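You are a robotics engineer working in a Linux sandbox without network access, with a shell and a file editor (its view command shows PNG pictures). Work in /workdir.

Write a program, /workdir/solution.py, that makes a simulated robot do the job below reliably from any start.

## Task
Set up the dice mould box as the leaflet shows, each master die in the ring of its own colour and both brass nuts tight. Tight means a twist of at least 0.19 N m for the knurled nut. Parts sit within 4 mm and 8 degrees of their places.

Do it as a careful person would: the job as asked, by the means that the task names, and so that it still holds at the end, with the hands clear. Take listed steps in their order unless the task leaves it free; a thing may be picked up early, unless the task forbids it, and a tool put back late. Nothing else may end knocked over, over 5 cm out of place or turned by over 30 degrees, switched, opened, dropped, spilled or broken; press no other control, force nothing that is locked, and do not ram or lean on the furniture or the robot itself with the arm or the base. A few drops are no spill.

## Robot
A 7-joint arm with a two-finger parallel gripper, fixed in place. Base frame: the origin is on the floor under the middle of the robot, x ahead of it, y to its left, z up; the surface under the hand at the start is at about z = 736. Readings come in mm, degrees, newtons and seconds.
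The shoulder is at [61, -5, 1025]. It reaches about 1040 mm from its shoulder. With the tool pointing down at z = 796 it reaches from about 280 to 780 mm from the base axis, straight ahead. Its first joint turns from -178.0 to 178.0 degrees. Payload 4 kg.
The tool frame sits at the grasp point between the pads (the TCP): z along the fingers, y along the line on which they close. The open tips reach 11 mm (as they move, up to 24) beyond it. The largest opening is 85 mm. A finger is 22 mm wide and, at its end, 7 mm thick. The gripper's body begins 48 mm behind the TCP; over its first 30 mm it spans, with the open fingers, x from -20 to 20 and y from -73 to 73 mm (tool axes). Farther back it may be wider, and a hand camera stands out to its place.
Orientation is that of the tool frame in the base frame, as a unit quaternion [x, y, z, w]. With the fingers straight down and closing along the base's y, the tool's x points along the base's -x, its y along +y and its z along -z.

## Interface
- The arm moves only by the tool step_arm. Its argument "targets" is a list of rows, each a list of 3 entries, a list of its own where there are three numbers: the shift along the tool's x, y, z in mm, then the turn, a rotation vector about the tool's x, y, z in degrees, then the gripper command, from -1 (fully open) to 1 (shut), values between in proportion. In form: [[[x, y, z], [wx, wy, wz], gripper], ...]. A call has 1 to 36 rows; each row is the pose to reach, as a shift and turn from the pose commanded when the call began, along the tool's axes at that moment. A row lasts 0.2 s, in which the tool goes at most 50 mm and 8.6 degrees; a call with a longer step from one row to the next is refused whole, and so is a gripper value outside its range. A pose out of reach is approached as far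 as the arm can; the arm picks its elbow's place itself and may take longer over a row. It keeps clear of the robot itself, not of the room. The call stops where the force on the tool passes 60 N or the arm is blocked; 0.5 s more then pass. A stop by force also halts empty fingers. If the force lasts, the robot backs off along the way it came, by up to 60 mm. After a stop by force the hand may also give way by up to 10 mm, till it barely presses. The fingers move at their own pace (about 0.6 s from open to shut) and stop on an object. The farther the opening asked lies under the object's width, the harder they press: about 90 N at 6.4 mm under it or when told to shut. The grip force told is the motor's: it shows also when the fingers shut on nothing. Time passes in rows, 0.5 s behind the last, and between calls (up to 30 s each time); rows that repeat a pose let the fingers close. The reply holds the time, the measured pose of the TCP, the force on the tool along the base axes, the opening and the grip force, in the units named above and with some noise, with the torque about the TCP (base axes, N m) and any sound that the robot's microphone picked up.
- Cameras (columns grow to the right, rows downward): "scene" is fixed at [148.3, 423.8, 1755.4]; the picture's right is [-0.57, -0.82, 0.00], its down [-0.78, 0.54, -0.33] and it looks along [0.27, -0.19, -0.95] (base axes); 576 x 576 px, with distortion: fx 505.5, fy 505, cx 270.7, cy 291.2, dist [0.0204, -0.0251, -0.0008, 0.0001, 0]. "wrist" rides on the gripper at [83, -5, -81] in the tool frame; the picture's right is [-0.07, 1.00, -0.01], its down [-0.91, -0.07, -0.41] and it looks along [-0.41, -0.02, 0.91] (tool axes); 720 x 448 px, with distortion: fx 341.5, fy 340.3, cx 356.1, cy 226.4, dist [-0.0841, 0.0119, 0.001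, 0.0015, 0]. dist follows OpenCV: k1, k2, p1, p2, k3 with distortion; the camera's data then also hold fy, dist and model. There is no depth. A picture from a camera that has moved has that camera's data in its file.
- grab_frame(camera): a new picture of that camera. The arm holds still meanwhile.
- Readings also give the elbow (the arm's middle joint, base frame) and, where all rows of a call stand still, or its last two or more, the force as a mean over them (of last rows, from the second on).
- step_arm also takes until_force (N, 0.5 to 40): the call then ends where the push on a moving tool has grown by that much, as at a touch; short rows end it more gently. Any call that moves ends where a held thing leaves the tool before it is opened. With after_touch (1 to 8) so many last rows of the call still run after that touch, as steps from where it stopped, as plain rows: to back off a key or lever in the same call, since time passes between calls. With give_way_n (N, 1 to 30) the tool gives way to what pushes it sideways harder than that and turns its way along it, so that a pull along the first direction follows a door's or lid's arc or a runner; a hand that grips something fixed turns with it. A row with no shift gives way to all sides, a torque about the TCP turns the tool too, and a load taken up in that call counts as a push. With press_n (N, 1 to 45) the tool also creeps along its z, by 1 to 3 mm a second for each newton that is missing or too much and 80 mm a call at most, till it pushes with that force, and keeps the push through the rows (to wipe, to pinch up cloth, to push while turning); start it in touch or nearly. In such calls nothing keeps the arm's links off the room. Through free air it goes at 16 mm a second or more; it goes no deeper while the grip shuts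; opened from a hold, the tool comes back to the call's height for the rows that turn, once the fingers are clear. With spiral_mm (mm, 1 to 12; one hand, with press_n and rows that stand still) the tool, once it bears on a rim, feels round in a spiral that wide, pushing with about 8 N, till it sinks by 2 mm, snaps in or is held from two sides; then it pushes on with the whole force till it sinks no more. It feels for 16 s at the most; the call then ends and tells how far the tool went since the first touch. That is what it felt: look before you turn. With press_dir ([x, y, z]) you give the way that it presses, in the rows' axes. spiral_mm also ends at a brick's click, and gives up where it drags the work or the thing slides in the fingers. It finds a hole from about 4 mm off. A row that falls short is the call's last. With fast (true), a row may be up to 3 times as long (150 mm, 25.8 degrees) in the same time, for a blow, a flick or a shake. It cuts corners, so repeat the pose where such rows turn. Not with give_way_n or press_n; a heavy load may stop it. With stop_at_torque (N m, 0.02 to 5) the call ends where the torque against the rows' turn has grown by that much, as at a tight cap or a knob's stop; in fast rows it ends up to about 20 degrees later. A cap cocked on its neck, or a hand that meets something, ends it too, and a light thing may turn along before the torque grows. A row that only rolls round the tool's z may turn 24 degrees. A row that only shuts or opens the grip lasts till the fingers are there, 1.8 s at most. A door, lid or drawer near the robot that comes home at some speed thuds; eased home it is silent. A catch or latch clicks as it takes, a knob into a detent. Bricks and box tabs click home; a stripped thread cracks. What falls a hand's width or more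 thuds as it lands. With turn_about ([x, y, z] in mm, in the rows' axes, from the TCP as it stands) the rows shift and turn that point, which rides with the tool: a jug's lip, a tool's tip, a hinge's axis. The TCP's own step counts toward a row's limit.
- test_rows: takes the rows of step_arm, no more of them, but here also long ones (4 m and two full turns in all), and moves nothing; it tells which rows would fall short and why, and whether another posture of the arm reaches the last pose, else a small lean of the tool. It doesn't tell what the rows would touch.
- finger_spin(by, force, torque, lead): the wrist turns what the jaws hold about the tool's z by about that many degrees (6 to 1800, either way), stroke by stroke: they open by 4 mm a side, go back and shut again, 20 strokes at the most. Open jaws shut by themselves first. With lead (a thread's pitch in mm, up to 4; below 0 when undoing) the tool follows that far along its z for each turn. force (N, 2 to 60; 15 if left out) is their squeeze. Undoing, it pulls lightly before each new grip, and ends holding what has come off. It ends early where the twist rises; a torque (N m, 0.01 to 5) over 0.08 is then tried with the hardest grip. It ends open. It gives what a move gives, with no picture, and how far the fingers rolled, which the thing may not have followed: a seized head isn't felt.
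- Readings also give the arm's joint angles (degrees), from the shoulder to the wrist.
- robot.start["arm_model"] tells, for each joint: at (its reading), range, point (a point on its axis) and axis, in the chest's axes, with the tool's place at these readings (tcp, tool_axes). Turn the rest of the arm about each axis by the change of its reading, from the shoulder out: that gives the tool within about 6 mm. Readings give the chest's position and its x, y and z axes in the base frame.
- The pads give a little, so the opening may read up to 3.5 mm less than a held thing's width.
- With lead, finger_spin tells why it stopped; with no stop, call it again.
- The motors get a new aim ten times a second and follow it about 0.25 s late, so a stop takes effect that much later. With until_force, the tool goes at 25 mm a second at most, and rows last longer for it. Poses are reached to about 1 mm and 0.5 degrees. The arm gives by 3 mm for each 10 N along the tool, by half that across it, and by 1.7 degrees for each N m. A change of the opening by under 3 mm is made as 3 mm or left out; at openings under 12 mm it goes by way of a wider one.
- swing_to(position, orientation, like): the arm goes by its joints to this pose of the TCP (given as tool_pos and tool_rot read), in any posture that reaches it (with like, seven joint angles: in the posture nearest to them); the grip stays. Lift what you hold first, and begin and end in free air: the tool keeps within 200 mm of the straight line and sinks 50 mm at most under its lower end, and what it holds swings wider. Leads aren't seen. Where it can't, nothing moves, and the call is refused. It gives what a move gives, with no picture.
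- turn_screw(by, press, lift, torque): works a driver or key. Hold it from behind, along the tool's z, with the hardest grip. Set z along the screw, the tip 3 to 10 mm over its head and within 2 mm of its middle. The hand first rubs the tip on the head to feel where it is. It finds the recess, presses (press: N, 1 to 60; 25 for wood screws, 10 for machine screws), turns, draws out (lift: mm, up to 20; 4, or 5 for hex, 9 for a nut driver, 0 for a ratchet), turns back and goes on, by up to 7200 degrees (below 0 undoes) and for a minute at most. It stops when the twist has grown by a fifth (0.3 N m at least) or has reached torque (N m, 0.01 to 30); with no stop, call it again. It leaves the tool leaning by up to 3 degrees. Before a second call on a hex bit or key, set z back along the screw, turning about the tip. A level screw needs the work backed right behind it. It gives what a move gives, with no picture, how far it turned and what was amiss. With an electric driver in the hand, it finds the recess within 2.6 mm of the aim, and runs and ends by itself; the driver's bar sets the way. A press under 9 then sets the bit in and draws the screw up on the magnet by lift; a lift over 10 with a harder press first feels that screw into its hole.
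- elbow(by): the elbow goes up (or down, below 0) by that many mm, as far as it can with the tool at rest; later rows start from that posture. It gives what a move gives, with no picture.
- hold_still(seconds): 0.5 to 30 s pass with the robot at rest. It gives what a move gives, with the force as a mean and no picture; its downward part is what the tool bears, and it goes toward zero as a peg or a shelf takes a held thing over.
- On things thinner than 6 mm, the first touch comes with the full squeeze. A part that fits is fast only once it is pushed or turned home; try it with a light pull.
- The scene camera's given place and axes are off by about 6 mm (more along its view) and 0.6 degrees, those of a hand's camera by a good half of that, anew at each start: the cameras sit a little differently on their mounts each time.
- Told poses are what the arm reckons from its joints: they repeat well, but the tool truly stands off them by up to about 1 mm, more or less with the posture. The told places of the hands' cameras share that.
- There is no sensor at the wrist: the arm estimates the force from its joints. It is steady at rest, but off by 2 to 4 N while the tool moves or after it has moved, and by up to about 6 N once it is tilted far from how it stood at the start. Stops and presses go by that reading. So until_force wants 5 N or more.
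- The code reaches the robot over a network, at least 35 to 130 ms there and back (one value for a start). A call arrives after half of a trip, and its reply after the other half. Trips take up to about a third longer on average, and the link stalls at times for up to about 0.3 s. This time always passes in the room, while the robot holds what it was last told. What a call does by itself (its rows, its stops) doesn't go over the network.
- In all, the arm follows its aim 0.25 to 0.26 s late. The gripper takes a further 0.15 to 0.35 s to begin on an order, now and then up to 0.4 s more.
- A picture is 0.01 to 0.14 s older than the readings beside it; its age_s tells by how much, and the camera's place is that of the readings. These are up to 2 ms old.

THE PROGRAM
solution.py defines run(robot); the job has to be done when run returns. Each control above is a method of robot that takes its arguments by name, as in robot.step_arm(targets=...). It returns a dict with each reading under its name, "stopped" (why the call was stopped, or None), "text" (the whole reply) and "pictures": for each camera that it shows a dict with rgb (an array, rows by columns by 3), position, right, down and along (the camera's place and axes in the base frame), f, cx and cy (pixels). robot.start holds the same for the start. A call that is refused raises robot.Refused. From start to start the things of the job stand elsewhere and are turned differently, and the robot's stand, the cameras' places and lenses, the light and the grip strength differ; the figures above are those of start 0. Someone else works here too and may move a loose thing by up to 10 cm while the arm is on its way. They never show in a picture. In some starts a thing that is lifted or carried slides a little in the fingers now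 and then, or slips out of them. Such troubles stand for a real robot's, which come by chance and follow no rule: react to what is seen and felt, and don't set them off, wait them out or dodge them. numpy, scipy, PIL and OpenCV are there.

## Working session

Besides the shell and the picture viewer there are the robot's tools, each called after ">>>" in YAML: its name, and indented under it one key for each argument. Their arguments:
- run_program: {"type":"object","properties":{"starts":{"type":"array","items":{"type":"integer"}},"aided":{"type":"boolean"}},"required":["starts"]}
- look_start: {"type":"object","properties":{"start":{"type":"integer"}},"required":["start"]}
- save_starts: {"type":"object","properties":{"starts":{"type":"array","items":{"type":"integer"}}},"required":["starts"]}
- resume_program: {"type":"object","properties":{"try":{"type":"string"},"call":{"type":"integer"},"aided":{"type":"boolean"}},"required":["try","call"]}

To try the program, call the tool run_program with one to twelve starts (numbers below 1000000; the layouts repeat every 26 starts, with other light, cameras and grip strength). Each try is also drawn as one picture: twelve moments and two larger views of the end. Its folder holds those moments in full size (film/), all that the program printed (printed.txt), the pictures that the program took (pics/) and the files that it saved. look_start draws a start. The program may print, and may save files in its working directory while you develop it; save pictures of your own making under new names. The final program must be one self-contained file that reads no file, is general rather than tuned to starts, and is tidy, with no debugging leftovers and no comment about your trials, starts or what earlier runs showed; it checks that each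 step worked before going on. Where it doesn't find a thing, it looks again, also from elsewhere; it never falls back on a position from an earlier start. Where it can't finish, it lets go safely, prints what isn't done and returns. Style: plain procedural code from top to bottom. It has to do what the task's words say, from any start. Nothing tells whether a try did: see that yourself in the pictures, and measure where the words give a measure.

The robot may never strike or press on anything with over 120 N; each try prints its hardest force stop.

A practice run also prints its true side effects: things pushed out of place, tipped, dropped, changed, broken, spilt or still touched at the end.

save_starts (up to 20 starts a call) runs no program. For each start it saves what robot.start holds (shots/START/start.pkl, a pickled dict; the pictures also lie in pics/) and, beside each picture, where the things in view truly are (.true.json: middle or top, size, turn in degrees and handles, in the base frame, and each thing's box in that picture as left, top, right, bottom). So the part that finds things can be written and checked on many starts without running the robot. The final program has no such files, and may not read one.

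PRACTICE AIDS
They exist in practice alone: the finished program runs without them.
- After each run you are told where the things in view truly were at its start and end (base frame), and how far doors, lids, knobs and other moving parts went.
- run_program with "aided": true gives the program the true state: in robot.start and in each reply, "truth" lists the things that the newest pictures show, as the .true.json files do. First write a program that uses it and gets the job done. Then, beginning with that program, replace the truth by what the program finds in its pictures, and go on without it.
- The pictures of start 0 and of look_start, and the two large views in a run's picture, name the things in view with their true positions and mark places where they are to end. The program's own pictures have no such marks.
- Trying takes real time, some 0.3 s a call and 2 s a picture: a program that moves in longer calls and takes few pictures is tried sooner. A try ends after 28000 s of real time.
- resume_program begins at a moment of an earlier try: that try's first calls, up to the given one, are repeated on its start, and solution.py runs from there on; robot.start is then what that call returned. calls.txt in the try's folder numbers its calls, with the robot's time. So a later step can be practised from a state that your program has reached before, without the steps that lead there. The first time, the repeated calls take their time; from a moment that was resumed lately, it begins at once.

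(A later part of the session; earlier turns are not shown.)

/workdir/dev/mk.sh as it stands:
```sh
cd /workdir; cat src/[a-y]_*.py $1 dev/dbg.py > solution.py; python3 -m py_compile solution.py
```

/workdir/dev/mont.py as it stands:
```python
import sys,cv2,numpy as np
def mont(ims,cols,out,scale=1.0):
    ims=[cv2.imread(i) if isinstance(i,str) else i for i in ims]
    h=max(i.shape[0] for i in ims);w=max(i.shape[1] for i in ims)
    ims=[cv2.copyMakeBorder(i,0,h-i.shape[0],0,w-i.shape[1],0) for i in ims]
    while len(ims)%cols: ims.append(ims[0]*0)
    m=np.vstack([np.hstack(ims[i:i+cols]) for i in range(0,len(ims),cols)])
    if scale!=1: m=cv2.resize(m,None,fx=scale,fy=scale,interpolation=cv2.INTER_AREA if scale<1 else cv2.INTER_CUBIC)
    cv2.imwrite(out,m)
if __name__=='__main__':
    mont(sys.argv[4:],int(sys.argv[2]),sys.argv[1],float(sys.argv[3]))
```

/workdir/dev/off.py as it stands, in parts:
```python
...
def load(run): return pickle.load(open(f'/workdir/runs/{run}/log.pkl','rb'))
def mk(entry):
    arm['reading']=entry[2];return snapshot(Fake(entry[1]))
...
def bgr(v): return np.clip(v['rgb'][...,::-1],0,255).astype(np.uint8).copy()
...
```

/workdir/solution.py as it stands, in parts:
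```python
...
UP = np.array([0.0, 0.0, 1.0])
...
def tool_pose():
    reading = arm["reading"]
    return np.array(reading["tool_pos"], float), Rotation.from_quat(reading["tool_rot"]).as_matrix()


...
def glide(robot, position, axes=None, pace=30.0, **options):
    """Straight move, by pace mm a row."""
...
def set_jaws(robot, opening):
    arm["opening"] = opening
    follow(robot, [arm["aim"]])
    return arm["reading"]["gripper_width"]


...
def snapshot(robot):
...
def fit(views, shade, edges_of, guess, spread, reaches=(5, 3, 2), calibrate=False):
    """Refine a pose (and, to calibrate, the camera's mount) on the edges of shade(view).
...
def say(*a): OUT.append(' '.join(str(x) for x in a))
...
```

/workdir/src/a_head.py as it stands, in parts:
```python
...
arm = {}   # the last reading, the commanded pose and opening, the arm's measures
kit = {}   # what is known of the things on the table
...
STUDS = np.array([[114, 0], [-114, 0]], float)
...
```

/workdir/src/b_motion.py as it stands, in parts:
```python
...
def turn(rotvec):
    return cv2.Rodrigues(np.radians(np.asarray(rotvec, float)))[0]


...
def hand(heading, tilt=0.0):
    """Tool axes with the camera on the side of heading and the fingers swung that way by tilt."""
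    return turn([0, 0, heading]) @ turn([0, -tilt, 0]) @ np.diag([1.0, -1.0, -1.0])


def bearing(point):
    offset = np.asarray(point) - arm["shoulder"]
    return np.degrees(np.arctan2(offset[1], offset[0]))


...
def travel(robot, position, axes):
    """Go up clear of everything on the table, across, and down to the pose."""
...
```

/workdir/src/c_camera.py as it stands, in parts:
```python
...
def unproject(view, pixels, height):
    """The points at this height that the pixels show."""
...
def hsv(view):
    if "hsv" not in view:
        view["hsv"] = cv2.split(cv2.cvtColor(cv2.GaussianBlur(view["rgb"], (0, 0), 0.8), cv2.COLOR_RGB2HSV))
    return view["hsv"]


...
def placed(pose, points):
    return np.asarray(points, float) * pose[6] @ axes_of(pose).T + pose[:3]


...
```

```bash
cd /workdir && sed -n '/^12[0-9] /,$p' runs/009_start0/trace.txt | cut -c1-330; ls runs/009_start0
```

```text
120 step_ set_jaws  t 196.8 p 479.7 183.8 828.9 h 8.4 0.1 -1.3 F 1.2 -1.1 0.2 T 0.09 0.15 0.08 w 29.9 0.0
121 step_ glide  t 198.0 p 479.7 183.5 889.5 h 8.4 0.2 -1.4 F 0.9 -0.8 -1.2 T -0.09 -0.01 -0.1 w 29.9 0.0
122 PIC 31 
plate [0.22 0.15 0.17 0.03] 0.54
123 step_ set_jaws  t 199.2 p 479.8 183.6 889.3 h 8.4 0.1 -1.1 F 0.9 -0.8 -1.2 T -0.09 0.0 -0.1 w 42.0 0.1
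124 swing travel  t 202.3 p 586.5 390.9 887.4 h 36.6 -0.3 -0.1 F 0.9 -1.6 -0.2 T 0.02 0.06 0.05 w 42.0 0.1
125 step_ travel/glide  t 203.4 p 586.2 390.5 802.3 h 36.5 -0.2 -0.1 F 1.4 -0.9 0.0 T -0.07 0.12 0.13 w 42.0 0.0
126 PIC 32 
nut [586.09 390.71 737.16] [588.09 392.36 737.01   0.     0.     0.     0.94] 0.8333333333333334
127 step_ glide  t 204.7 p 588.9 392.4 766.4 h 36.6 -0.2 -0.1 F 0.7 -1.2 0.2 T 0.01 0.04 -0.04 w 42.0 0.0
128 PIC 33 
129 step_ set_jaws  t 205.9 p 588.5 392.3 766.2 h 36.5 -0.3 -0.1 F 0.1 -0.9 -0.5 T -0.01 -0.09 0.08 w 25.3 7.8
130 step_ travel/glide  t 207.7 p 588.2 392.5 888.0 h 36.5 0.0 -0.1 F 1.8 -0.4 -1.2 T -0.12 0.22 0.01 w 25.3 7.3
131 swing travel  t 209.9 p 593.5 150.5 887.5 h 15.9 -0.0 0.1 F 2.1 -0.8 -0.3 T -0.1 0.34 0.02 w 25.3 8.2
132 step_ travel/glide  t 210.9 p 594.0 150.8 853.1 h 15.9 -0.0 0.1 F 1.6 -0.7 -0.1 T 0.01 0.1 0.17 w 25.3 8.0
133 PIC 34 
plate [-0.28 -0.74  0.25 -0.04] 0.42
target [593.32 149.92 845.36]
134 step_ glide  t 211.8 p 593.2 150.1 847.9 h 15.9 -0.0 0.1 F -0.2 -0.3 0.0 T -0.07 -0.08 0.18 w 25.3 7.7
135 step_ glide {'until_force': 5} t 214.8 p 593.5 150.0 839.6 h 15.9 -0.0 0.1 F 1.6 -1.3 1.5 T 0.04 0.15 0.18 w 25.3 77.2 stopped in row 12: the force on the tool changed by as much as was asked; the commanded pose now lies on the row's line, as far along as the tool got
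136 PIC 35 
137 finge  {'by': 1800, 'force': 20, 'torque': 0.25, 'lead': 1} t 215.8 p 593.4 150.0 839.5 h 15.9 -0.0 0.1 F 1.6 -1.3 1.0 T 0.04 0.15 0.18 w 25.3 86.4 fingers rolled: 0.0 strokes: 0 stopped: the grip shut on nothing
138 PIC 36 
plate [ 0.09 -0.04  0.57 -0.03] 0.45
139 step_ set_jaws  t 217.1 p 593.5 150.0 839.5 h 15.9 -0.0 0.1 F 1.7 -1.3 1.0 T 0.05 0.16 0.17 w 41.6 0.1
140 step_ glide  t 218.2 p 593.1 149.8 900.0 h 15.9 -0.0 0.1 F 0.9 -1.1 0.2 T 0.1 0.12 0.02 w 42.0 0.0
141 PIC 37 
plate [-0.53 -0.07  0.39  0.  ] 0.51
142 step_ set_jaws  t 219.1 p 593.2 149.9 900.2 h 15.9 -0.0 0.1 F 0.9 -0.8 0.3 T 0.04 0.05 0.02 w 42.0 0.0
143 swing travel  t 222.4 p 430.2 597.0 887.7 h 58.0 -0.1 -0.1 F 1.6 -1.7 -1.2 T 0.11 0.14 -0.03 w 42.0 0.1
144 step_ travel/glide  t 223.6 p 430.7 597.3 802.1 h 58.0 -0.1 -0.1 F 1.0 -1.4 1.3 T 0.19 -0.08 0.05 w 42.0 0.7
145 PIC 38 
nut [430.29 597.   737.16] [431.77 598.97 737.01   0.     0.     0.     0.94] 0.85
146 step_ glide  t 224.8 p 431.8 598.8 765.9 h 58.0 -0.1 -0.1 F 1.6 -2.5 -0.4 T 0.23 0.09 -0.02 w 42.0 0.1
147 PIC 39 
148 step_ set_jaws  t 226.1 p 431.7 598.7 765.8 h 58.0 -0.1 -0.1 F 1.5 -2.6 -0.8 T 0.25 0.09 -0.02 w 24.0 0.2
149 step_ travel/glide  t 227.6 p 431.6 598.9 887.2 h 58.0 -0.1 -0.1 F 1.3 -0.7 -0.3 T 0.02 0.11 0.01 w 24.0 0.1
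150 swing travel  t 232.8 p 380.5 117.6 886.9 h 20.1 -0.2 -0.0 F 1.8 -0.4 0.0 T 0.03 0.29 0.02 w 24.0 0.1
151 step_ travel/glide  t 233.8 p 380.9 117.7 852.7 h 20.2 -0.4 0.1 F 0.6 -1.8 0.8 T 0.01 0.04 0.18 w 24.0 0.0
152 PIC 40 
plate [-0.16  1.31 -0.05 -0.03] 0.42
target [380.76 118.95 844.78]
153 step_ glide  t 234.6 p 380.8 119.2 846.9 h 20.1 -0.3 -0.1 F 0.9 -1.9 -0.8 T 0.19 -0.08 0.09 w 24.0 0.0
154 step_ glide {'until_force': 5} t 237.8 p 380.4 118.9 835.0 h 20.1 -0.3 -0.1 F 0.4 -1.5 0.6 T 0.06 0.04 0.04 w 24.0 0.0
155 PIC 41 
156 finge  {'by': 1800, 'force': 20, 'torque': 0.25, 'lead': 1} t 313.1 p 380.8 119.1 835.0 h -93.1 0.0 0.2 F 0.9 0.1 1.4 T -0.09 0.02 0.04 w 12.8 0.0 fingers rolled: 473.0 strokes: 9
157 PIC 42 
plate [-0.51 -0.27 -0.31  0.05] 0.57
158 finge  {'by': 1800, 'force': 20, 'torque': 0.25, 'lead': 1} t 385.0 p 381.0 119.5 836.0 h -103.4 -0.3 0.4 F 1.2 -1.7 0.3 T 0.12 0.01 0.03 w 12.8 0.1 fingers rolled: 550.0 strokes: 8
159 PIC 43 
plate [ 0.1   0.32  0.07 -0.09] 0.61
160 finge  {'by': 1800, 'force': 20, 'torque': 0.25, 'lead': 1} t 467.2 p 381.4 118.7 835.3 h -77.4 -0.4 0.4 F -0.1 0.0 -0.5 T -0.08 -0.2 0.09 w 12.8 0.2 fingers rolled: 293.0 strokes: 9 stopped: the twist at the wrist rose to the torque asked for
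161 PIC 44 
plate [ 0.4  -0.06 -0.27  0.22] 0.51
162 step_ set_jaws  t 468.5 p 381.4 118.7 835.3 h -77.4 -0.4 0.4 F -0.1 0.0 -0.4 T -0.08 -0.2 0.09 w 42.0 0.1
163 step_ glide  t 469.7 p 381.4 118.5 895.1 h -77.4 -0.4 0.3 F 1.3 -0.7 -1.4 T -0.01 0.13 -0.11 w 42.0 0.0
164 PIC 45 
plate [-0.53 -0.01 -0.23 -0.08] 0.59
calls.txt
film
film.png
log.pkl
pics
printed.txt
solution.py
trace.txt
```

View /workdir/start0/pics/000_scene.png

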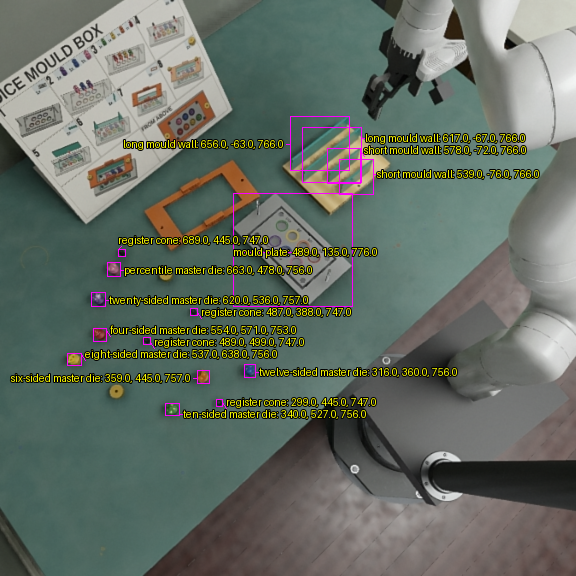

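```bash
cd /workdir && cat > dev/t3.py <<'E'
from off import *
L=load('009_start0')
ims=[]
for i in (32,33,34,35,37,38,39,40,45):
    arm.update(L[i][3]);kit.update(L[i][4]);v=mk(L[i]);ims.append(bgr(v)[150:448,200:520])
mont(ims,3,'m1.png',1.4)
E
python3 dev/t3.py
```

```text
(no output)
```

View /workdir/m1.png

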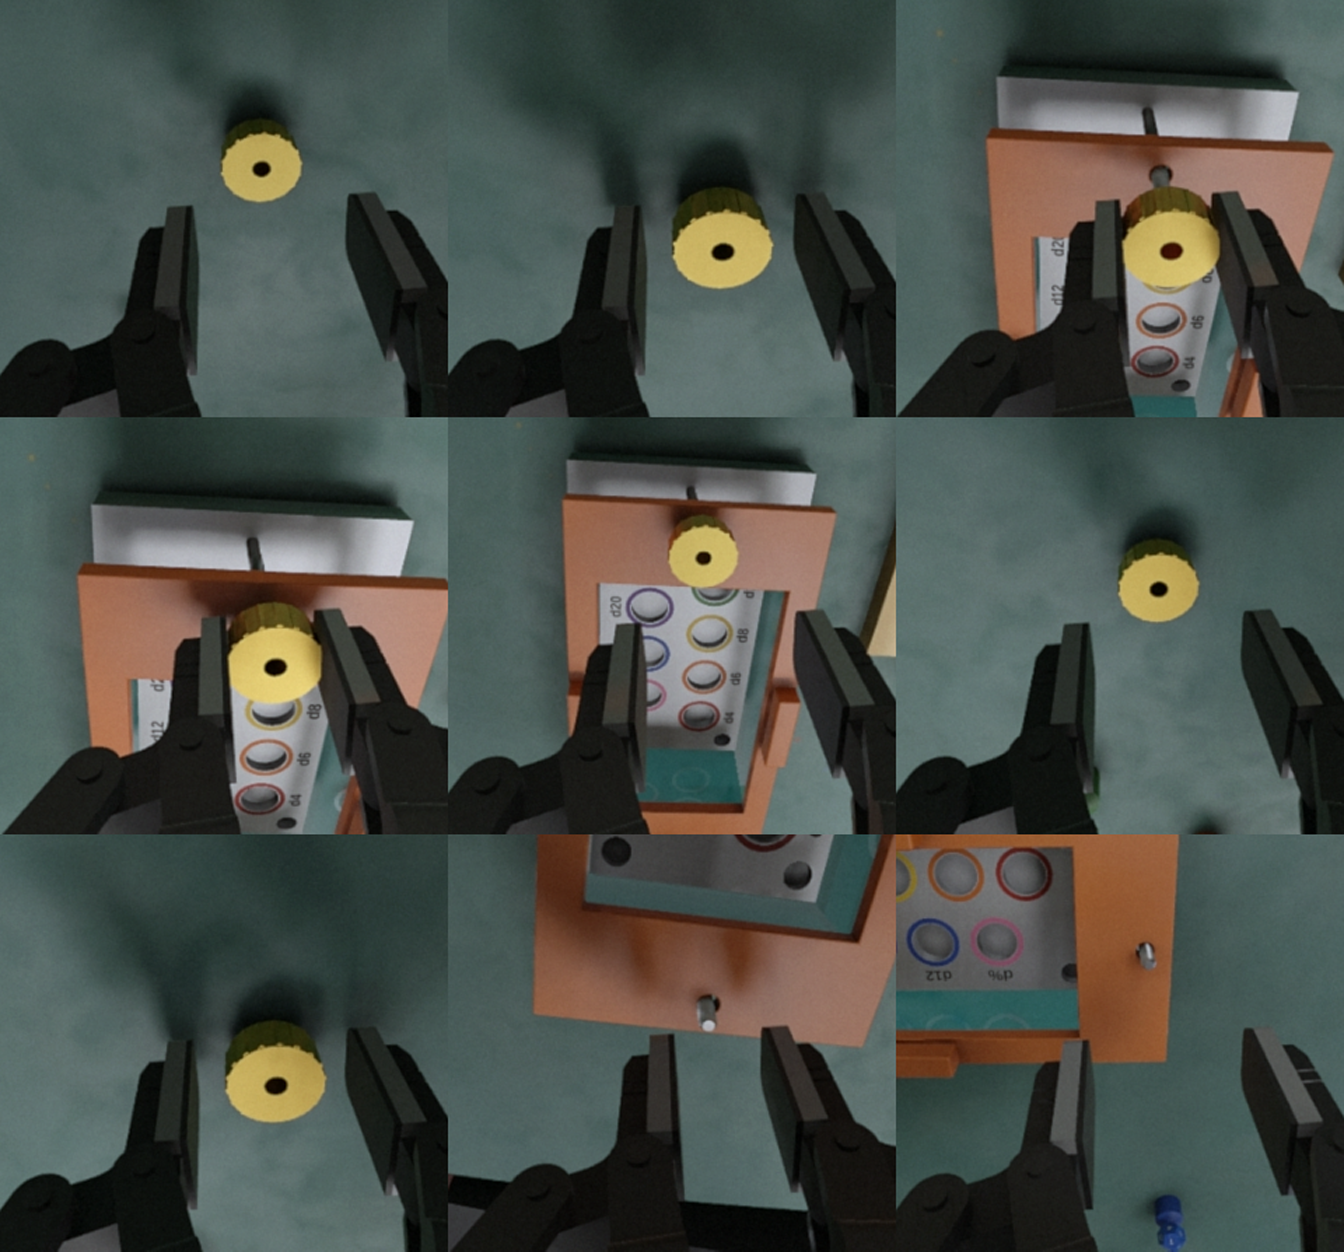

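```bash
cd /workdir && cat runs/009_start0/printed.txt | head -20; cat > dev/t3.py <<'E'
from off import *
L=load('009_start0')
def face(i):
    arm.update(L[i][3]);kit.update(L[i][4]);v=mk(L[i])
    h,s,val=hsv(v)
    m=((h>38)&(h<62)&(s>.4)&(val>150)).astype(np.uint8)
    cs,hh=cv2.findContours(m,cv2.RETR_CCOMP,cv2.CHAIN_APPROX_NONE)
    k=max((j for j in range(len(cs)) if hh[0][j][2]>=0 and 250<cs[j][:,0,0].mean()<450),key=lambda j:cv2.contourArea(cs[j]))
    return v,cs[k][:,0].astype(float),cs[hh[0][k][2]][:,0].astype(float)
for pair in ((32,33),(38,39),(35,37),(34,)):
    F=[face(i) for i in pair]
    base=737 if pair[0] in(32,38) else 810 if pair[0]==35 else 824
    for z in range(8,26,2):
        out=[]
        for v,c,hole in F:
            P=unproject(v,c,base+z)[:,:2];e=cv2.fitEllipse(P.astype(np.float32));H=unproject(v,hole,base+z)[:,:2];e2=cv2.fitEllipse(H.astype(np.float32))
            out+=[*e[0],*e[1],*e2[0],np.mean(e2[1])]
        print(pair,base+z,np.array(out))
print(kit['plate'],kit['table'])
E
python3 dev/t3.py; python3 - <<'E'
import json,glob
for f in sorted(glob.glob('/workdir/shots/*/pics/*.true.json')):
    for t in json.load(open(f))['things']:
        if 'nut' in t['name']: print(f,t)
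E
```

```text
real 409
(32, 33) 745 [583.68 388.12  26.29  26.71 583.45 387.91   7.53 582.13 386.4   27.13  27.43 581.9  386.21   7.49]
(32, 33) 747 [584.59 389.    25.92  26.34 584.37 388.79   7.43 583.43 387.64  26.62  26.92 583.21 387.46   7.35]
(32, 33) 749 [585.5  389.87  25.56  25.97 585.28 389.67   7.32 584.73 388.88  26.11  26.4  584.52 388.7    7.21]
(32, 33) 751 [586.41 390.75  25.19  25.59 586.2  390.54   7.22 586.04 390.12  25.6   25.89 585.83 389.94   7.07]
(32, 33) 753 [587.32 391.62  24.82  25.22 587.11 391.42   7.11 587.34 391.36  25.09  25.38 587.14 391.18   6.93]
(32, 33) 755 [588.23 392.5   24.45  24.85 588.03 392.3    7.   588.64 392.59  24.59  24.86 588.44 392.43   6.79]
(32, 33) 757 [589.15 393.37  24.09  24.47 588.94 393.18   6.9  589.95 393.83  24.08  24.35 589.75 393.67   6.65]
(32, 33) 759 [590.06 394.25  23.72  24.1  589.86 394.05   6.79 591.25 395.07  23.57  23.83 591.06 394.91   6.51]
(32, 33) 761 [590.97 395.12  23.35  23.72 590.77 394.93   6.69 592.56 396.31  23.06  23.32 592.37 396.15   6.37]
(38, 39) 745 [429.19 593.28  26.33  26.84 429.12 593.05   7.5  428.12 590.95  27.01  27.64 428.1  590.74   7.64]
(38, 39) 747 [429.72 594.44  25.96  26.47 429.65 594.22   7.39 428.87 592.58  26.51  27.12 428.85 592.37   7.5 ]
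(38, 39) 749 [430.25 595.6   25.59  26.09 430.19 595.38   7.29 429.62 594.2   26.    26.6  429.61 594.     7.35]
(38, 39) 751 [430.79 596.77  25.22  25.71 430.72 596.54   7.18 430.38 595.83  25.49  26.08 430.36 595.63   7.21]
(38, 39) 753 [431.32 597.93  24.85  25.34 431.25 597.71   7.08 431.13 597.45  24.99  25.56 431.11 597.26   7.07]
(38, 39) 755 [431.85 599.09  24.48  24.96 431.78 598.87   6.97 431.88 599.08  24.48  25.04 431.87 598.89   6.92]
(38, 39) 757 [432.38 600.25  24.11  24.59 432.32 600.04   6.87 432.64 600.7   23.97  24.53 432.62 600.52   6.78]
(38, 39) 759 [432.91 601.41  23.75  24.21 432.85 601.2    6.76 433.39 602.33  23.47  24.01 433.37 602.15   6.64]
(38, 39) 761 [433.45 602.57  23.38  23.83 433.38 602.36   6.66 434.14 603.95  22.96  23.49 434.13 603.78   6.49]
(35, 37) 818 [585.34 146.68  26.22  27.82 585.06 146.31   7.15 587.96 147.71  26.58  27.01 587.58 147.69   7.15]
(35, 37) 820 [586.97 147.38  25.73  27.31 586.69 147.01   7.02 588.96 148.14  26.26  26.69 588.59 148.12   7.07]
(35, 37) 822 [588.6  148.07  25.24  26.79 588.33 147.72   6.89 589.96 148.58  25.94  26.36 589.6  148.56   6.98]
(35, 37) 824 [590.23 148.77  24.75  26.27 589.96 148.42   6.75 590.97 149.01  25.63  26.04 590.61 148.99   6.9 ]
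(35, 37) 826 [591.86 149.47  24.27  25.75 591.6  149.12   6.62 591.97 149.45  25.31  25.72 591.62 149.43   6.81]
(35, 37) 828 [593.49 150.16  23.78  25.24 593.23 149.83   6.49 592.98 149.88  24.99  25.4  592.62 149.87   6.73]
(35, 37) 830 [595.12 150.86  23.29  24.72 594.87 150.53   6.36 593.98 150.32  24.68  25.08 593.63 150.3    6.64]
(35, 37) 832 [596.75 151.56  22.8   24.2  596.5  151.24   6.22 594.99 150.75  24.36  24.75 594.64 150.74   6.56]
(35, 37) 834 [598.38 152.25  22.32  23.68 598.14 151.94   6.09 595.99 151.19  24.04  24.43 595.65 151.17   6.47]
(34,) 832 [585.68 147.91  26.29  27.73 585.65 147.6    7.21]
(34,) 834 [587.33 148.61  25.79  27.21 587.29 148.31   7.08]
(34,) 836 [588.97 149.31  25.3   26.68 588.93 149.01   6.94]
(34,) 838 [590.61 150.01  24.81  26.16 590.58 149.71   6.81]
(34,) 840 [592.25 150.71  24.32  25.64 592.22 150.42   6.67]
(34,) 842 [593.9  151.4   23.82  25.12 593.86 151.12   6.54]
(34,) 844 [595.54 152.1   23.33  24.6  595.51 151.83   6.4 ]
(34,) 846 [597.18 152.8   22.84  24.08 597.15 152.53   6.27]
(34,) 848 [598.82 153.5   22.34  23.56 598.79 153.23   6.13]
[487.68 134.53 754.05  -0.01   0.03   8.69   0.94] 737.1582798045802
```

```bash
cd /workdir && cat > dev/res.py <<'E'
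# usage: res.py run pic file  -> solution.py with the state of that picture embedded; call restore(robot) first
import sys,pickle,base64,subprocess
L=pickle.load(open(f'/workdir/runs/{sys.argv[1]}/log.pkl','rb'));e=L[int(sys.argv[2])]
blob=base64.b64encode(pickle.dumps((e[3],e[4]))).decode()
open('/workdir/dev/_res.py','w').write(open(sys.argv[3]).read()+f'''

def restore(robot):
    import pickle,base64
    a,k=pickle.loads(base64.b64decode({blob!r}));arm.update(a);kit.update(k)
    arm['reading']=robot.hold_still(seconds=0.5)
''')
subprocess.run(['sh','/workdir/dev/mk.sh','dev/_res.py']);print('resume at call',e[5])
E
cat > dev/x3.py <<'E'
def run(robot):
    restore(robot)
    def replate(v):
        pl,share=fit([v],greyness,plate_edges,kit['plate'],[3,3,.5,0,0,1,0],(6,3,2));say('plate',(pl-kit['plate'])[[0,1,2,5]],round(share,2));return pl
    set_jaws(robot,34)
    glide(robot,np.array([593.2,150.,836]),pace=15)
    for i in range(4):
        arm['reading']=robot.finger_spin(by=720,force=20,torque=0.25,lead=1);arm['aim']=tool_pose();arm['opening']=arm['reading']['gripper_width']
        replate(snapshot(robot))
        if arm['reading']['stopped']: break
    set_jaws(robot,42);glide(robot,arm['aim'][0]+UP*60);replate(snapshot(robot))
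E
python3 dev/res.py 009_start0 37 dev/x3.py
```

```text
resume at call 141
```

>>> resume_program:
  try: "009_start0"
  call: 141

```text
start 0: the program ran to its end; ended at 453 s after 14 calls; force stops 0; side effects: none; picture: runs/010_start0/film.png
truly, at the start (base frame, mm): mould plate middle [489.0, 135.0, 776.0], turned 8.0 degrees; four-sided master die middle [554.0, 571.0, 753.0], turned -100.0 degrees; six-sided master die middle [359.0, 445.0, 757.0], turned 152.0 degrees; eight-sided master die middle [537.0, 638.0, 756.0], turned -30.0 degrees; ten-sided master die middle [340.0, 527.0, 756.0], turned -93.0 degrees; percentile master die middle [663.0, 478.0, 756.0], turned -70.0 degrees; twelve-sided master die middle [316.0, 360.0, 756.0], turned 20.0 degrees; twenty-sided master die middle [620.0, 536.0, 757.0], turned -162.0 degrees; register cone middle [299.0, 445.0, 747.0], turned -60.0 degrees; register cone middle [487.0, 388.0, 747.0], turned 69.0 degrees; register cone middle [489.0, 499.0, 747.0], turned 55.0 degrees; register cone middle [689.0, 445.0, 747.0], turned -21.0 degrees; short mould wall middle [539.0, -76.0, 766.0], turned -83.0 degrees; short mould wall middle [578.0, -72.0, 766.0], turned -83.0 degrees; long mould wall middle [617.0, -67.0, 766.0], turned -83.0 degrees; long mould wall middle [656.0, -63.0, 766.0], turned -83.0 degrees
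truly, at the end (base frame, mm): mould plate middle [488.0, 136.0, 776.0], turned 9.0 degrees; four-sided master die middle [554.0, 571.0, 753.0], turned -100.0 degrees; six-sided master die middle [359.0, 445.0, 757.0], turned 152.0 degrees; eight-sided master die middle [537.0, 638.0, 756.0], turned -30.0 degrees; ten-sided master die middle [340.0, 527.0, 756.0], turned -93.0 degrees; percentile master die middle [663.0, 478.0, 756.0], turned -70.0 degrees; twelve-sided master die middle [316.0, 360.0, 756.0], turned 20.0 degrees; twenty-sided master die middle [620.0, 536.0, 757.0], turned -162.0 degrees; register cone middle [299.0, 445.0, 747.0], turned -60.0 degrees; register cone middle [487.0, 388.0, 747.0], turned 69.0 degrees; register cone middle [489.0, 499.0, 747.0], turned 55.0 degrees; register cone middle [689.0, 445.0, 747.0], turned -21.0 degrees; short mould wall middle [571.0, 149.0, 770.0], turned -81.0 degrees; long mould wall middle [480.0, 185.0, 770.0], turned -171.0 degrees; long mould wall middle [495.0, 88.0, 770.0], turned -171.0 degrees; clamp frame middle [490.0, 137.0, 818.0], turned -171.0 degrees
real 294
```

```bash
cd /workdir && cat runs/010_start0/trace.txt | cut -c1-330; cat runs/010_start0/calls.txt | tail -15 | cut -c1-250
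```

```text
1 hold_ restore {'seconds': 0.5} t 219.4 p 593.1 149.9 900.0 h 15.9 -0.1 0.1 F 0.8 -0.8 0.2 T 0.04 0.05 0.02 w 41.6 0.1
2 step_ set_jaws  t 220.5 p 593.1 149.9 900.0 h 15.9 -0.1 0.1 F 0.9 -0.8 0.3 T 0.03 0.06 0.02 w 34.1 0.0
3 step_ glide  t 222.1 p 593.1 149.7 835.6 h 15.9 -0.1 0.1 F 1.3 -2.1 -0.3 T 0.17 0.19 -0.04 w 34.1 0.0
4 finge  {'by': 720, 'force': 20, 'torque': 0.25, 'lead': 1} t 272.8 p 593.0 149.2 834.8 h -164.1 0.1 0.2 F 0.9 -1.4 -0.7 T 0.05 -0.06 0.12 w 37.6 0.1 fingers rolled: 720.0 strokes: 5
5 PIC 0 
plate [-0.51 -0.35  0.15 -0.13] 0.48
6 finge  {'by': 720, 'force': 20, 'torque': 0.25, 'lead': 1} t 332.1 p 593.5 150.4 834.4 h -164.3 -0.6 -0.1 F 0.3 -1.3 0.6 T -0.01 0.04 -0.01 w 36.3 0.1 fingers rolled: 720.0 strokes: 5
7 PIC 1 
plate [-0.5   0.23  0.11  0.13] 0.48
8 finge  {'by': 720, 'force': 20, 'torque': 0.25, 'lead': 1} t 392.3 p 592.7 152.0 834.0 h -164.2 -0.6 -0.9 F 1.9 -2.0 0.5 T 0.16 0.2 0.01 w 37.2 0.0 fingers rolled: 720.0 strokes: 5
9 PIC 2 
plate [-0.46  0.62  0.27  0.56] 0.48
10 finge  {'by': 720, 'force': 20, 'torque': 0.25, 'lead': 1} t 450.9 p 593.7 152.0 832.6 h -164.6 -0.6 -0.9 F 1.4 -0.8 0.6 T 0.07 -0.05 0.06 w 35.2 0.1 fingers rolled: 720.0 strokes: 5
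11 PIC 3 
plate [-0.23  0.98  0.19  0.6 ] 0.5
12 step_ set_jaws  t 452.2 p 593.6 152.0 832.6 h -164.6 -0.6 -0.9 F 1.4 -0.8 0.5 T 0.08 -0.05 0.06 w 42.5 0.0
13 step_ glide  t 453.3 p 593.0 152.1 893.5 h -164.5 -0.7 -0.9 F 1.0 -0.7 -0.8 T 0.07 0.12 -0.14 w 42.5 0.0
14 PIC 4 
plate [-0.4   0.86  0.07  0.53] 0.52
141 218.3 s grab_frame
142 219.4 s hold_still
143 220.5 s step_arm
144 222.1 s step_arm
145 272.8 s finger_spin
146 272.8 s grab_frame
147 332.1 s finger_spin
148 332.1 s grab_frame
149 392.3 s finger_spin
150 392.4 s grab_frame
151 450.9 s finger_spin
152 450.9 s grab_frame
153 452.2 s step_arm
154 453.3 s step_arm
155 453.4 s grab_frame
```

```bash
cd /workdir && cat > dev/pics.py <<'E'
# pics.py run cols scale i j k ...  [crop]
from off import *
L=load(sys.argv[1]);a=sys.argv[4:];c='crop' in a
ims=[]
for i in [int(x) for x in a if x!='crop']:
    im=np.ascontiguousarray(L[i][1]['pictures']['wrist']['rgb'][...,::-1]).astype(np.uint8)
    if c: im=im[120:448,180:540].copy()
    cv2.putText(im,str(i),(4,18),0,.6,(255,255,255),2);ims.append(im)
mont(ims,int(sys.argv[2]),'/workdir/m1.png',float(sys.argv[3]))
E
python3 dev/pics.py 010_start0 3 1.2 0 1 2 3 4 crop
```

```text
(no output)
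```

View /workdir/m1.png

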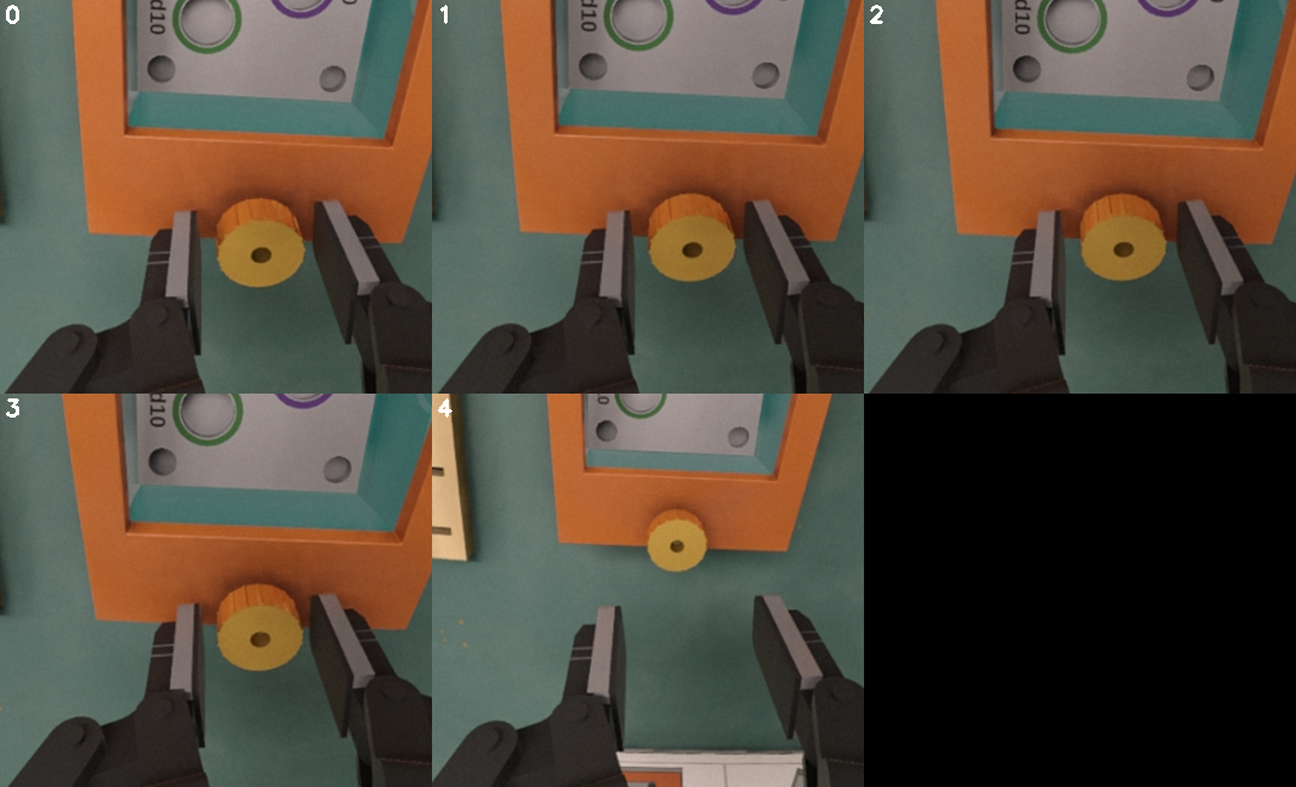

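```bash
cd /workdir && cat > dev/t3.py <<'E'
from off import *
def meas(e,stud=0):
    arm.update(e[3]);kit.update(e[4]);v=mk(e);s=kit['scale']
    pl,share=fit([v],greyness,plate_edges,kit['plate'],[3,3,.5,0,0,1,0],(6,3,2))
    g=pl.copy();g[2]+=54*s
    f,sh=fit([v],warmth,frame_edges,g,[2,2,3,3,3,1,0],(12,8,5,3,2))
    h,sat,val=hsv(v)
    m=((h>36)&(h<62)&(sat>.4)&(val>110)).astype(np.uint8)
    cs,hh=cv2.findContours(m,cv2.RETR_CCOMP,cv2.CHAIN_APPROX_NONE)
    k=max((j for j in range(len(cs)) if hh[0][j][2]>=0 and 250<cs[j][:,0,0].mean()<450),key=lambda j:cv2.contourArea(cs[j]))
    hole=max((cs[j] for j in range(len(cs)) if hh[0][j][3]==k),key=cv2.contourArea)[:,0].mean(0)
    S=placed(pl,np.r_[STUDS[stud],0]);zs=np.arange(800,850,.1);d=[np.linalg.norm((unproject(v,hole,z)[0]-S)[:2]) for z in zs]
    print('frame',f-g,round(sh,2),'nut top',round(zs[np.argmin(d)],1),round(min(d),2))
if __name__=='__main__':
  for r,idx in (('009_start0',(35,36,37)),('010_start0',range(5))):
    L=load(r)
    for i in idx: meas(L[i])
E
python3 dev/t3.py
```

```text
frame [-0.21 -0.55 -0.54 -0.03  0.22  0.11  0.  ] 0.75 nut top 828.0 0.13
frame [-0.19 -0.53 -0.56  0.01  0.2   0.09  0.  ] 0.75 nut top 828.0 0.16
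frame [ 0.02 -0.55 -0.7  -0.34  0.16  0.21  0.  ] 0.84 nut top 827.9 0.16
frame [ 1.32 -0.38 -0.57  0.41  0.25  0.18  0.  ] 0.79 nut top 849.9 88.64
frame [ 1.22 -0.36 -0.47  0.22  0.33  0.08  0.  ] 0.78 nut top 849.9 88.99
frame [1.19 0.52 0.35 0.49 0.9  0.19 0.  ] 0.72 nut top 849.9 89.34
frame [ 2.51  1.17 11.49  0.48  8.56 -0.01  0.  ] 0.72 nut top 849.9 88.8
frame [ 2.42  1.15 11.98  0.38  8.88  0.06  0.  ] 0.83 nut top 849.9 89.9
```

View /workdir/runs/010_start0/film.png

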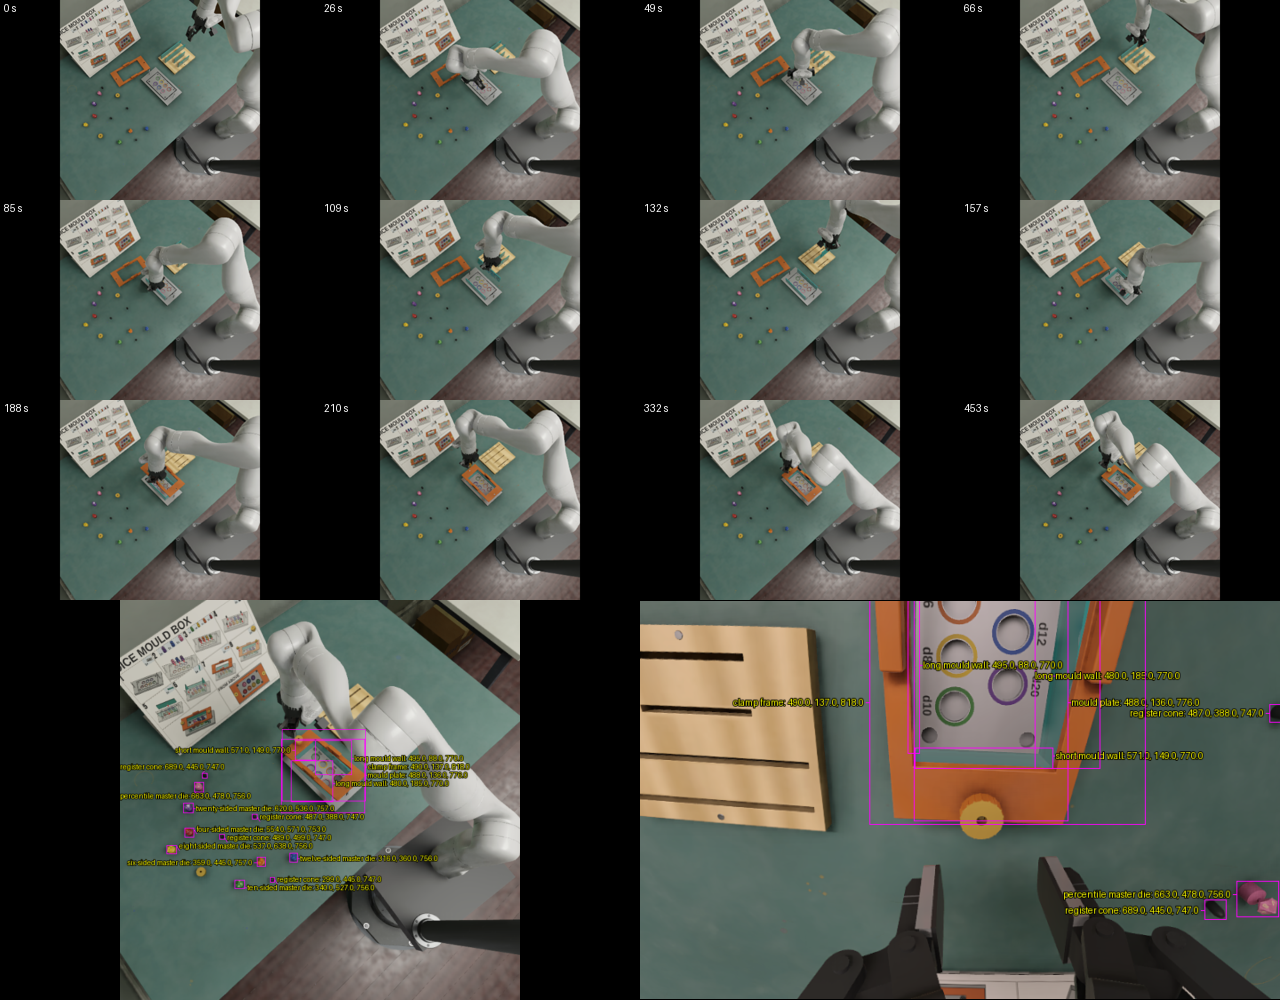

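```bash
cd /workdir && cat > dev/x3.py <<'E'
def roll(robot, angle, sink=0.0, pace=23.0, **options):
    position, axes = arm["aim"]
    parts = np.linspace(0, 1, int(abs(angle) / pace) + 2)[1:]
    rows = [[[0, 0, sink * part], [0, 0, angle * part], 1 - arm["opening"] / 42.5] for part in parts.tolist()]
    arm["reading"] = robot.step_arm(targets=rows, **options)
    arrived = not arm["reading"]["stopped"]
    arm["aim"] = (position + axes[:, 2] * sink, axes @ turn([0, 0, angle])) if arrived else tool_pose()
    return arrived
def run(robot):
    restore(robot);s=kit['scale']
    def replate(v):
        pl,share=fit([v],greyness,plate_edges,kit['plate'],[3,3,.5,0,0,1,0],(6,3,2));say('plate',(pl-kit['plate'])[[0,1,2,5]],round(share,2));return pl
    set_jaws(robot,34)
    T=np.array([593.2,150.,836]);travel(robot,T,hand(bearing(T)+145))
    for i in range(6):
        set_jaws(robot,21);ok=roll(robot,290,.8,stop_at_torque=.2);set_jaws(robot,33);say(arm['reading']['joint angles'])
        if i%2: replate(snapshot(robot))
        if not ok: break
        if i<5: roll(robot,-290)
    set_jaws(robot,40)
    P=np.array([431.8,599,737]);R=hand(bearing(P));travel(robot,P+UP*29,R);set_jaws(robot,21)
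    held=R.T@(P-tool_pose()[0]);held[1]=0
    T=placed(kit['plate'],np.r_[STUDS[1],66]);R=hand(bearing(T)+145)
    travel(robot,T+UP*8-R@held,R);pl=replate(snapshot(robot))
    T=placed(pl,np.r_[STUDS[1],66]);p=T-R@held;say('target',p)
    glide(robot,p+UP*2,R,pace=8);glide(robot,p-UP*10,pace=1,until_force=5);snapshot(robot)
    for i in range(10):
        set_jaws(robot,21);ok=roll(robot,290,.8,stop_at_torque=.2);robot.hold_still(seconds=.5);set_jaws(robot,33);say(arm['reading']['joint angles'])
        if i%2 or not ok: replate(snapshot(robot))
        if not ok: break
        roll(robot,-290)
    roll(robot,-40)
    set_jaws(robot,0)
    for i in range(10): roll(robot,3)
    set_jaws(robot,33);replate(snapshot(robot))
    set_jaws(robot,42);glide(robot,arm['aim'][0]+UP*60);replate(snapshot(robot))
E
python3 dev/res.py 009_start0 37 dev/x3.py
```

```text
resume at call 141
```

>>> resume_program:
  try: "009_start0"
  call: 141

```text
start 0: the program ran to its end; ended at 439 s after 109 calls; force stops 0; side effects: none; picture: runs/011_start0/film.png
truly, at the start (base frame, mm): mould plate middle [489.0, 135.0, 776.0], turned 8.0 degrees; four-sided master die middle [554.0, 571.0, 753.0], turned -100.0 degrees; six-sided master die middle [359.0, 445.0, 757.0], turned 152.0 degrees; eight-sided master die middle [537.0, 638.0, 756.0], turned -30.0 degrees; ten-sided master die middle [340.0, 527.0, 756.0], turned -93.0 degrees; percentile master die middle [663.0, 478.0, 756.0], turned -70.0 degrees; twelve-sided master die middle [316.0, 360.0, 756.0], turned 20.0 degrees; twenty-sided master die middle [620.0, 536.0, 757.0], turned -162.0 degrees; register cone middle [299.0, 445.0, 747.0], turned -60.0 degrees; register cone middle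 [487.0, 388.0, 747.0], turned 69.0 degrees; register cone middle [489.0, 499.0, 747.0], turned 55.0 degrees; register cone middle [689.0, 445.0, 747.0], turned -21.0 degrees; short mould wall middle [539.0, -76.0, 766.0], turned -83.0 degrees; short mould wall middle [578.0, -72.0, 766.0], turned -83.0 degrees; long mould wall middle [617.0, -67.0, 766.0], turned -83.0 degrees; long mould wall middle [656.0, -63.0, 766.0], turned -83.0 degrees
truly, at the end (base frame, mm): mould plate middle [487.0, 136.0, 776.0], turned 8.0 degrees; four-sided master die middle [554.0, 571.0, 753.0], turned -100.0 degrees; six-sided master die middle [359.0, 445.0, 757.0], turned 152.0 degrees; eight-sided master die middle [537.0, 638.0, 756.0], turned -30.0 degrees; ten-sided master die middle [340.0, 527.0, 756.0], turned -93.0 degrees; percentile master die middle [663.0, 478.0, 756.0], turned -70.0 degrees; twelve-sided master die middle [316.0, 360.0, 756.0], turned 20.0 degrees; twenty-sided master die middle [620.0, 536.0, 757.0], turned -162.0 degrees; register cone middle [299.0, 445.0, 747.0], turned -60.0 degrees; register cone middle [487.0, 388.0, 747.0], turned 69.0 degrees; register cone middle [489.0, 499.0, 747.0], turned 55.0 degrees; register cone middle [689.0, 445.0, 747.0], turned -21.0 degrees; short mould wall middle [571.0, 148.0, 770.0], turned -82.0 degrees; long mould wall middle [480.0, 185.0, 770.0], turned -172.0 degrees; long mould wall middle [493.0, 87.0, 770.0], turned -172.0 degrees; clamp frame middle [486.0, 136.0, 806.0], turned -172.0 degrees
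real 190
```

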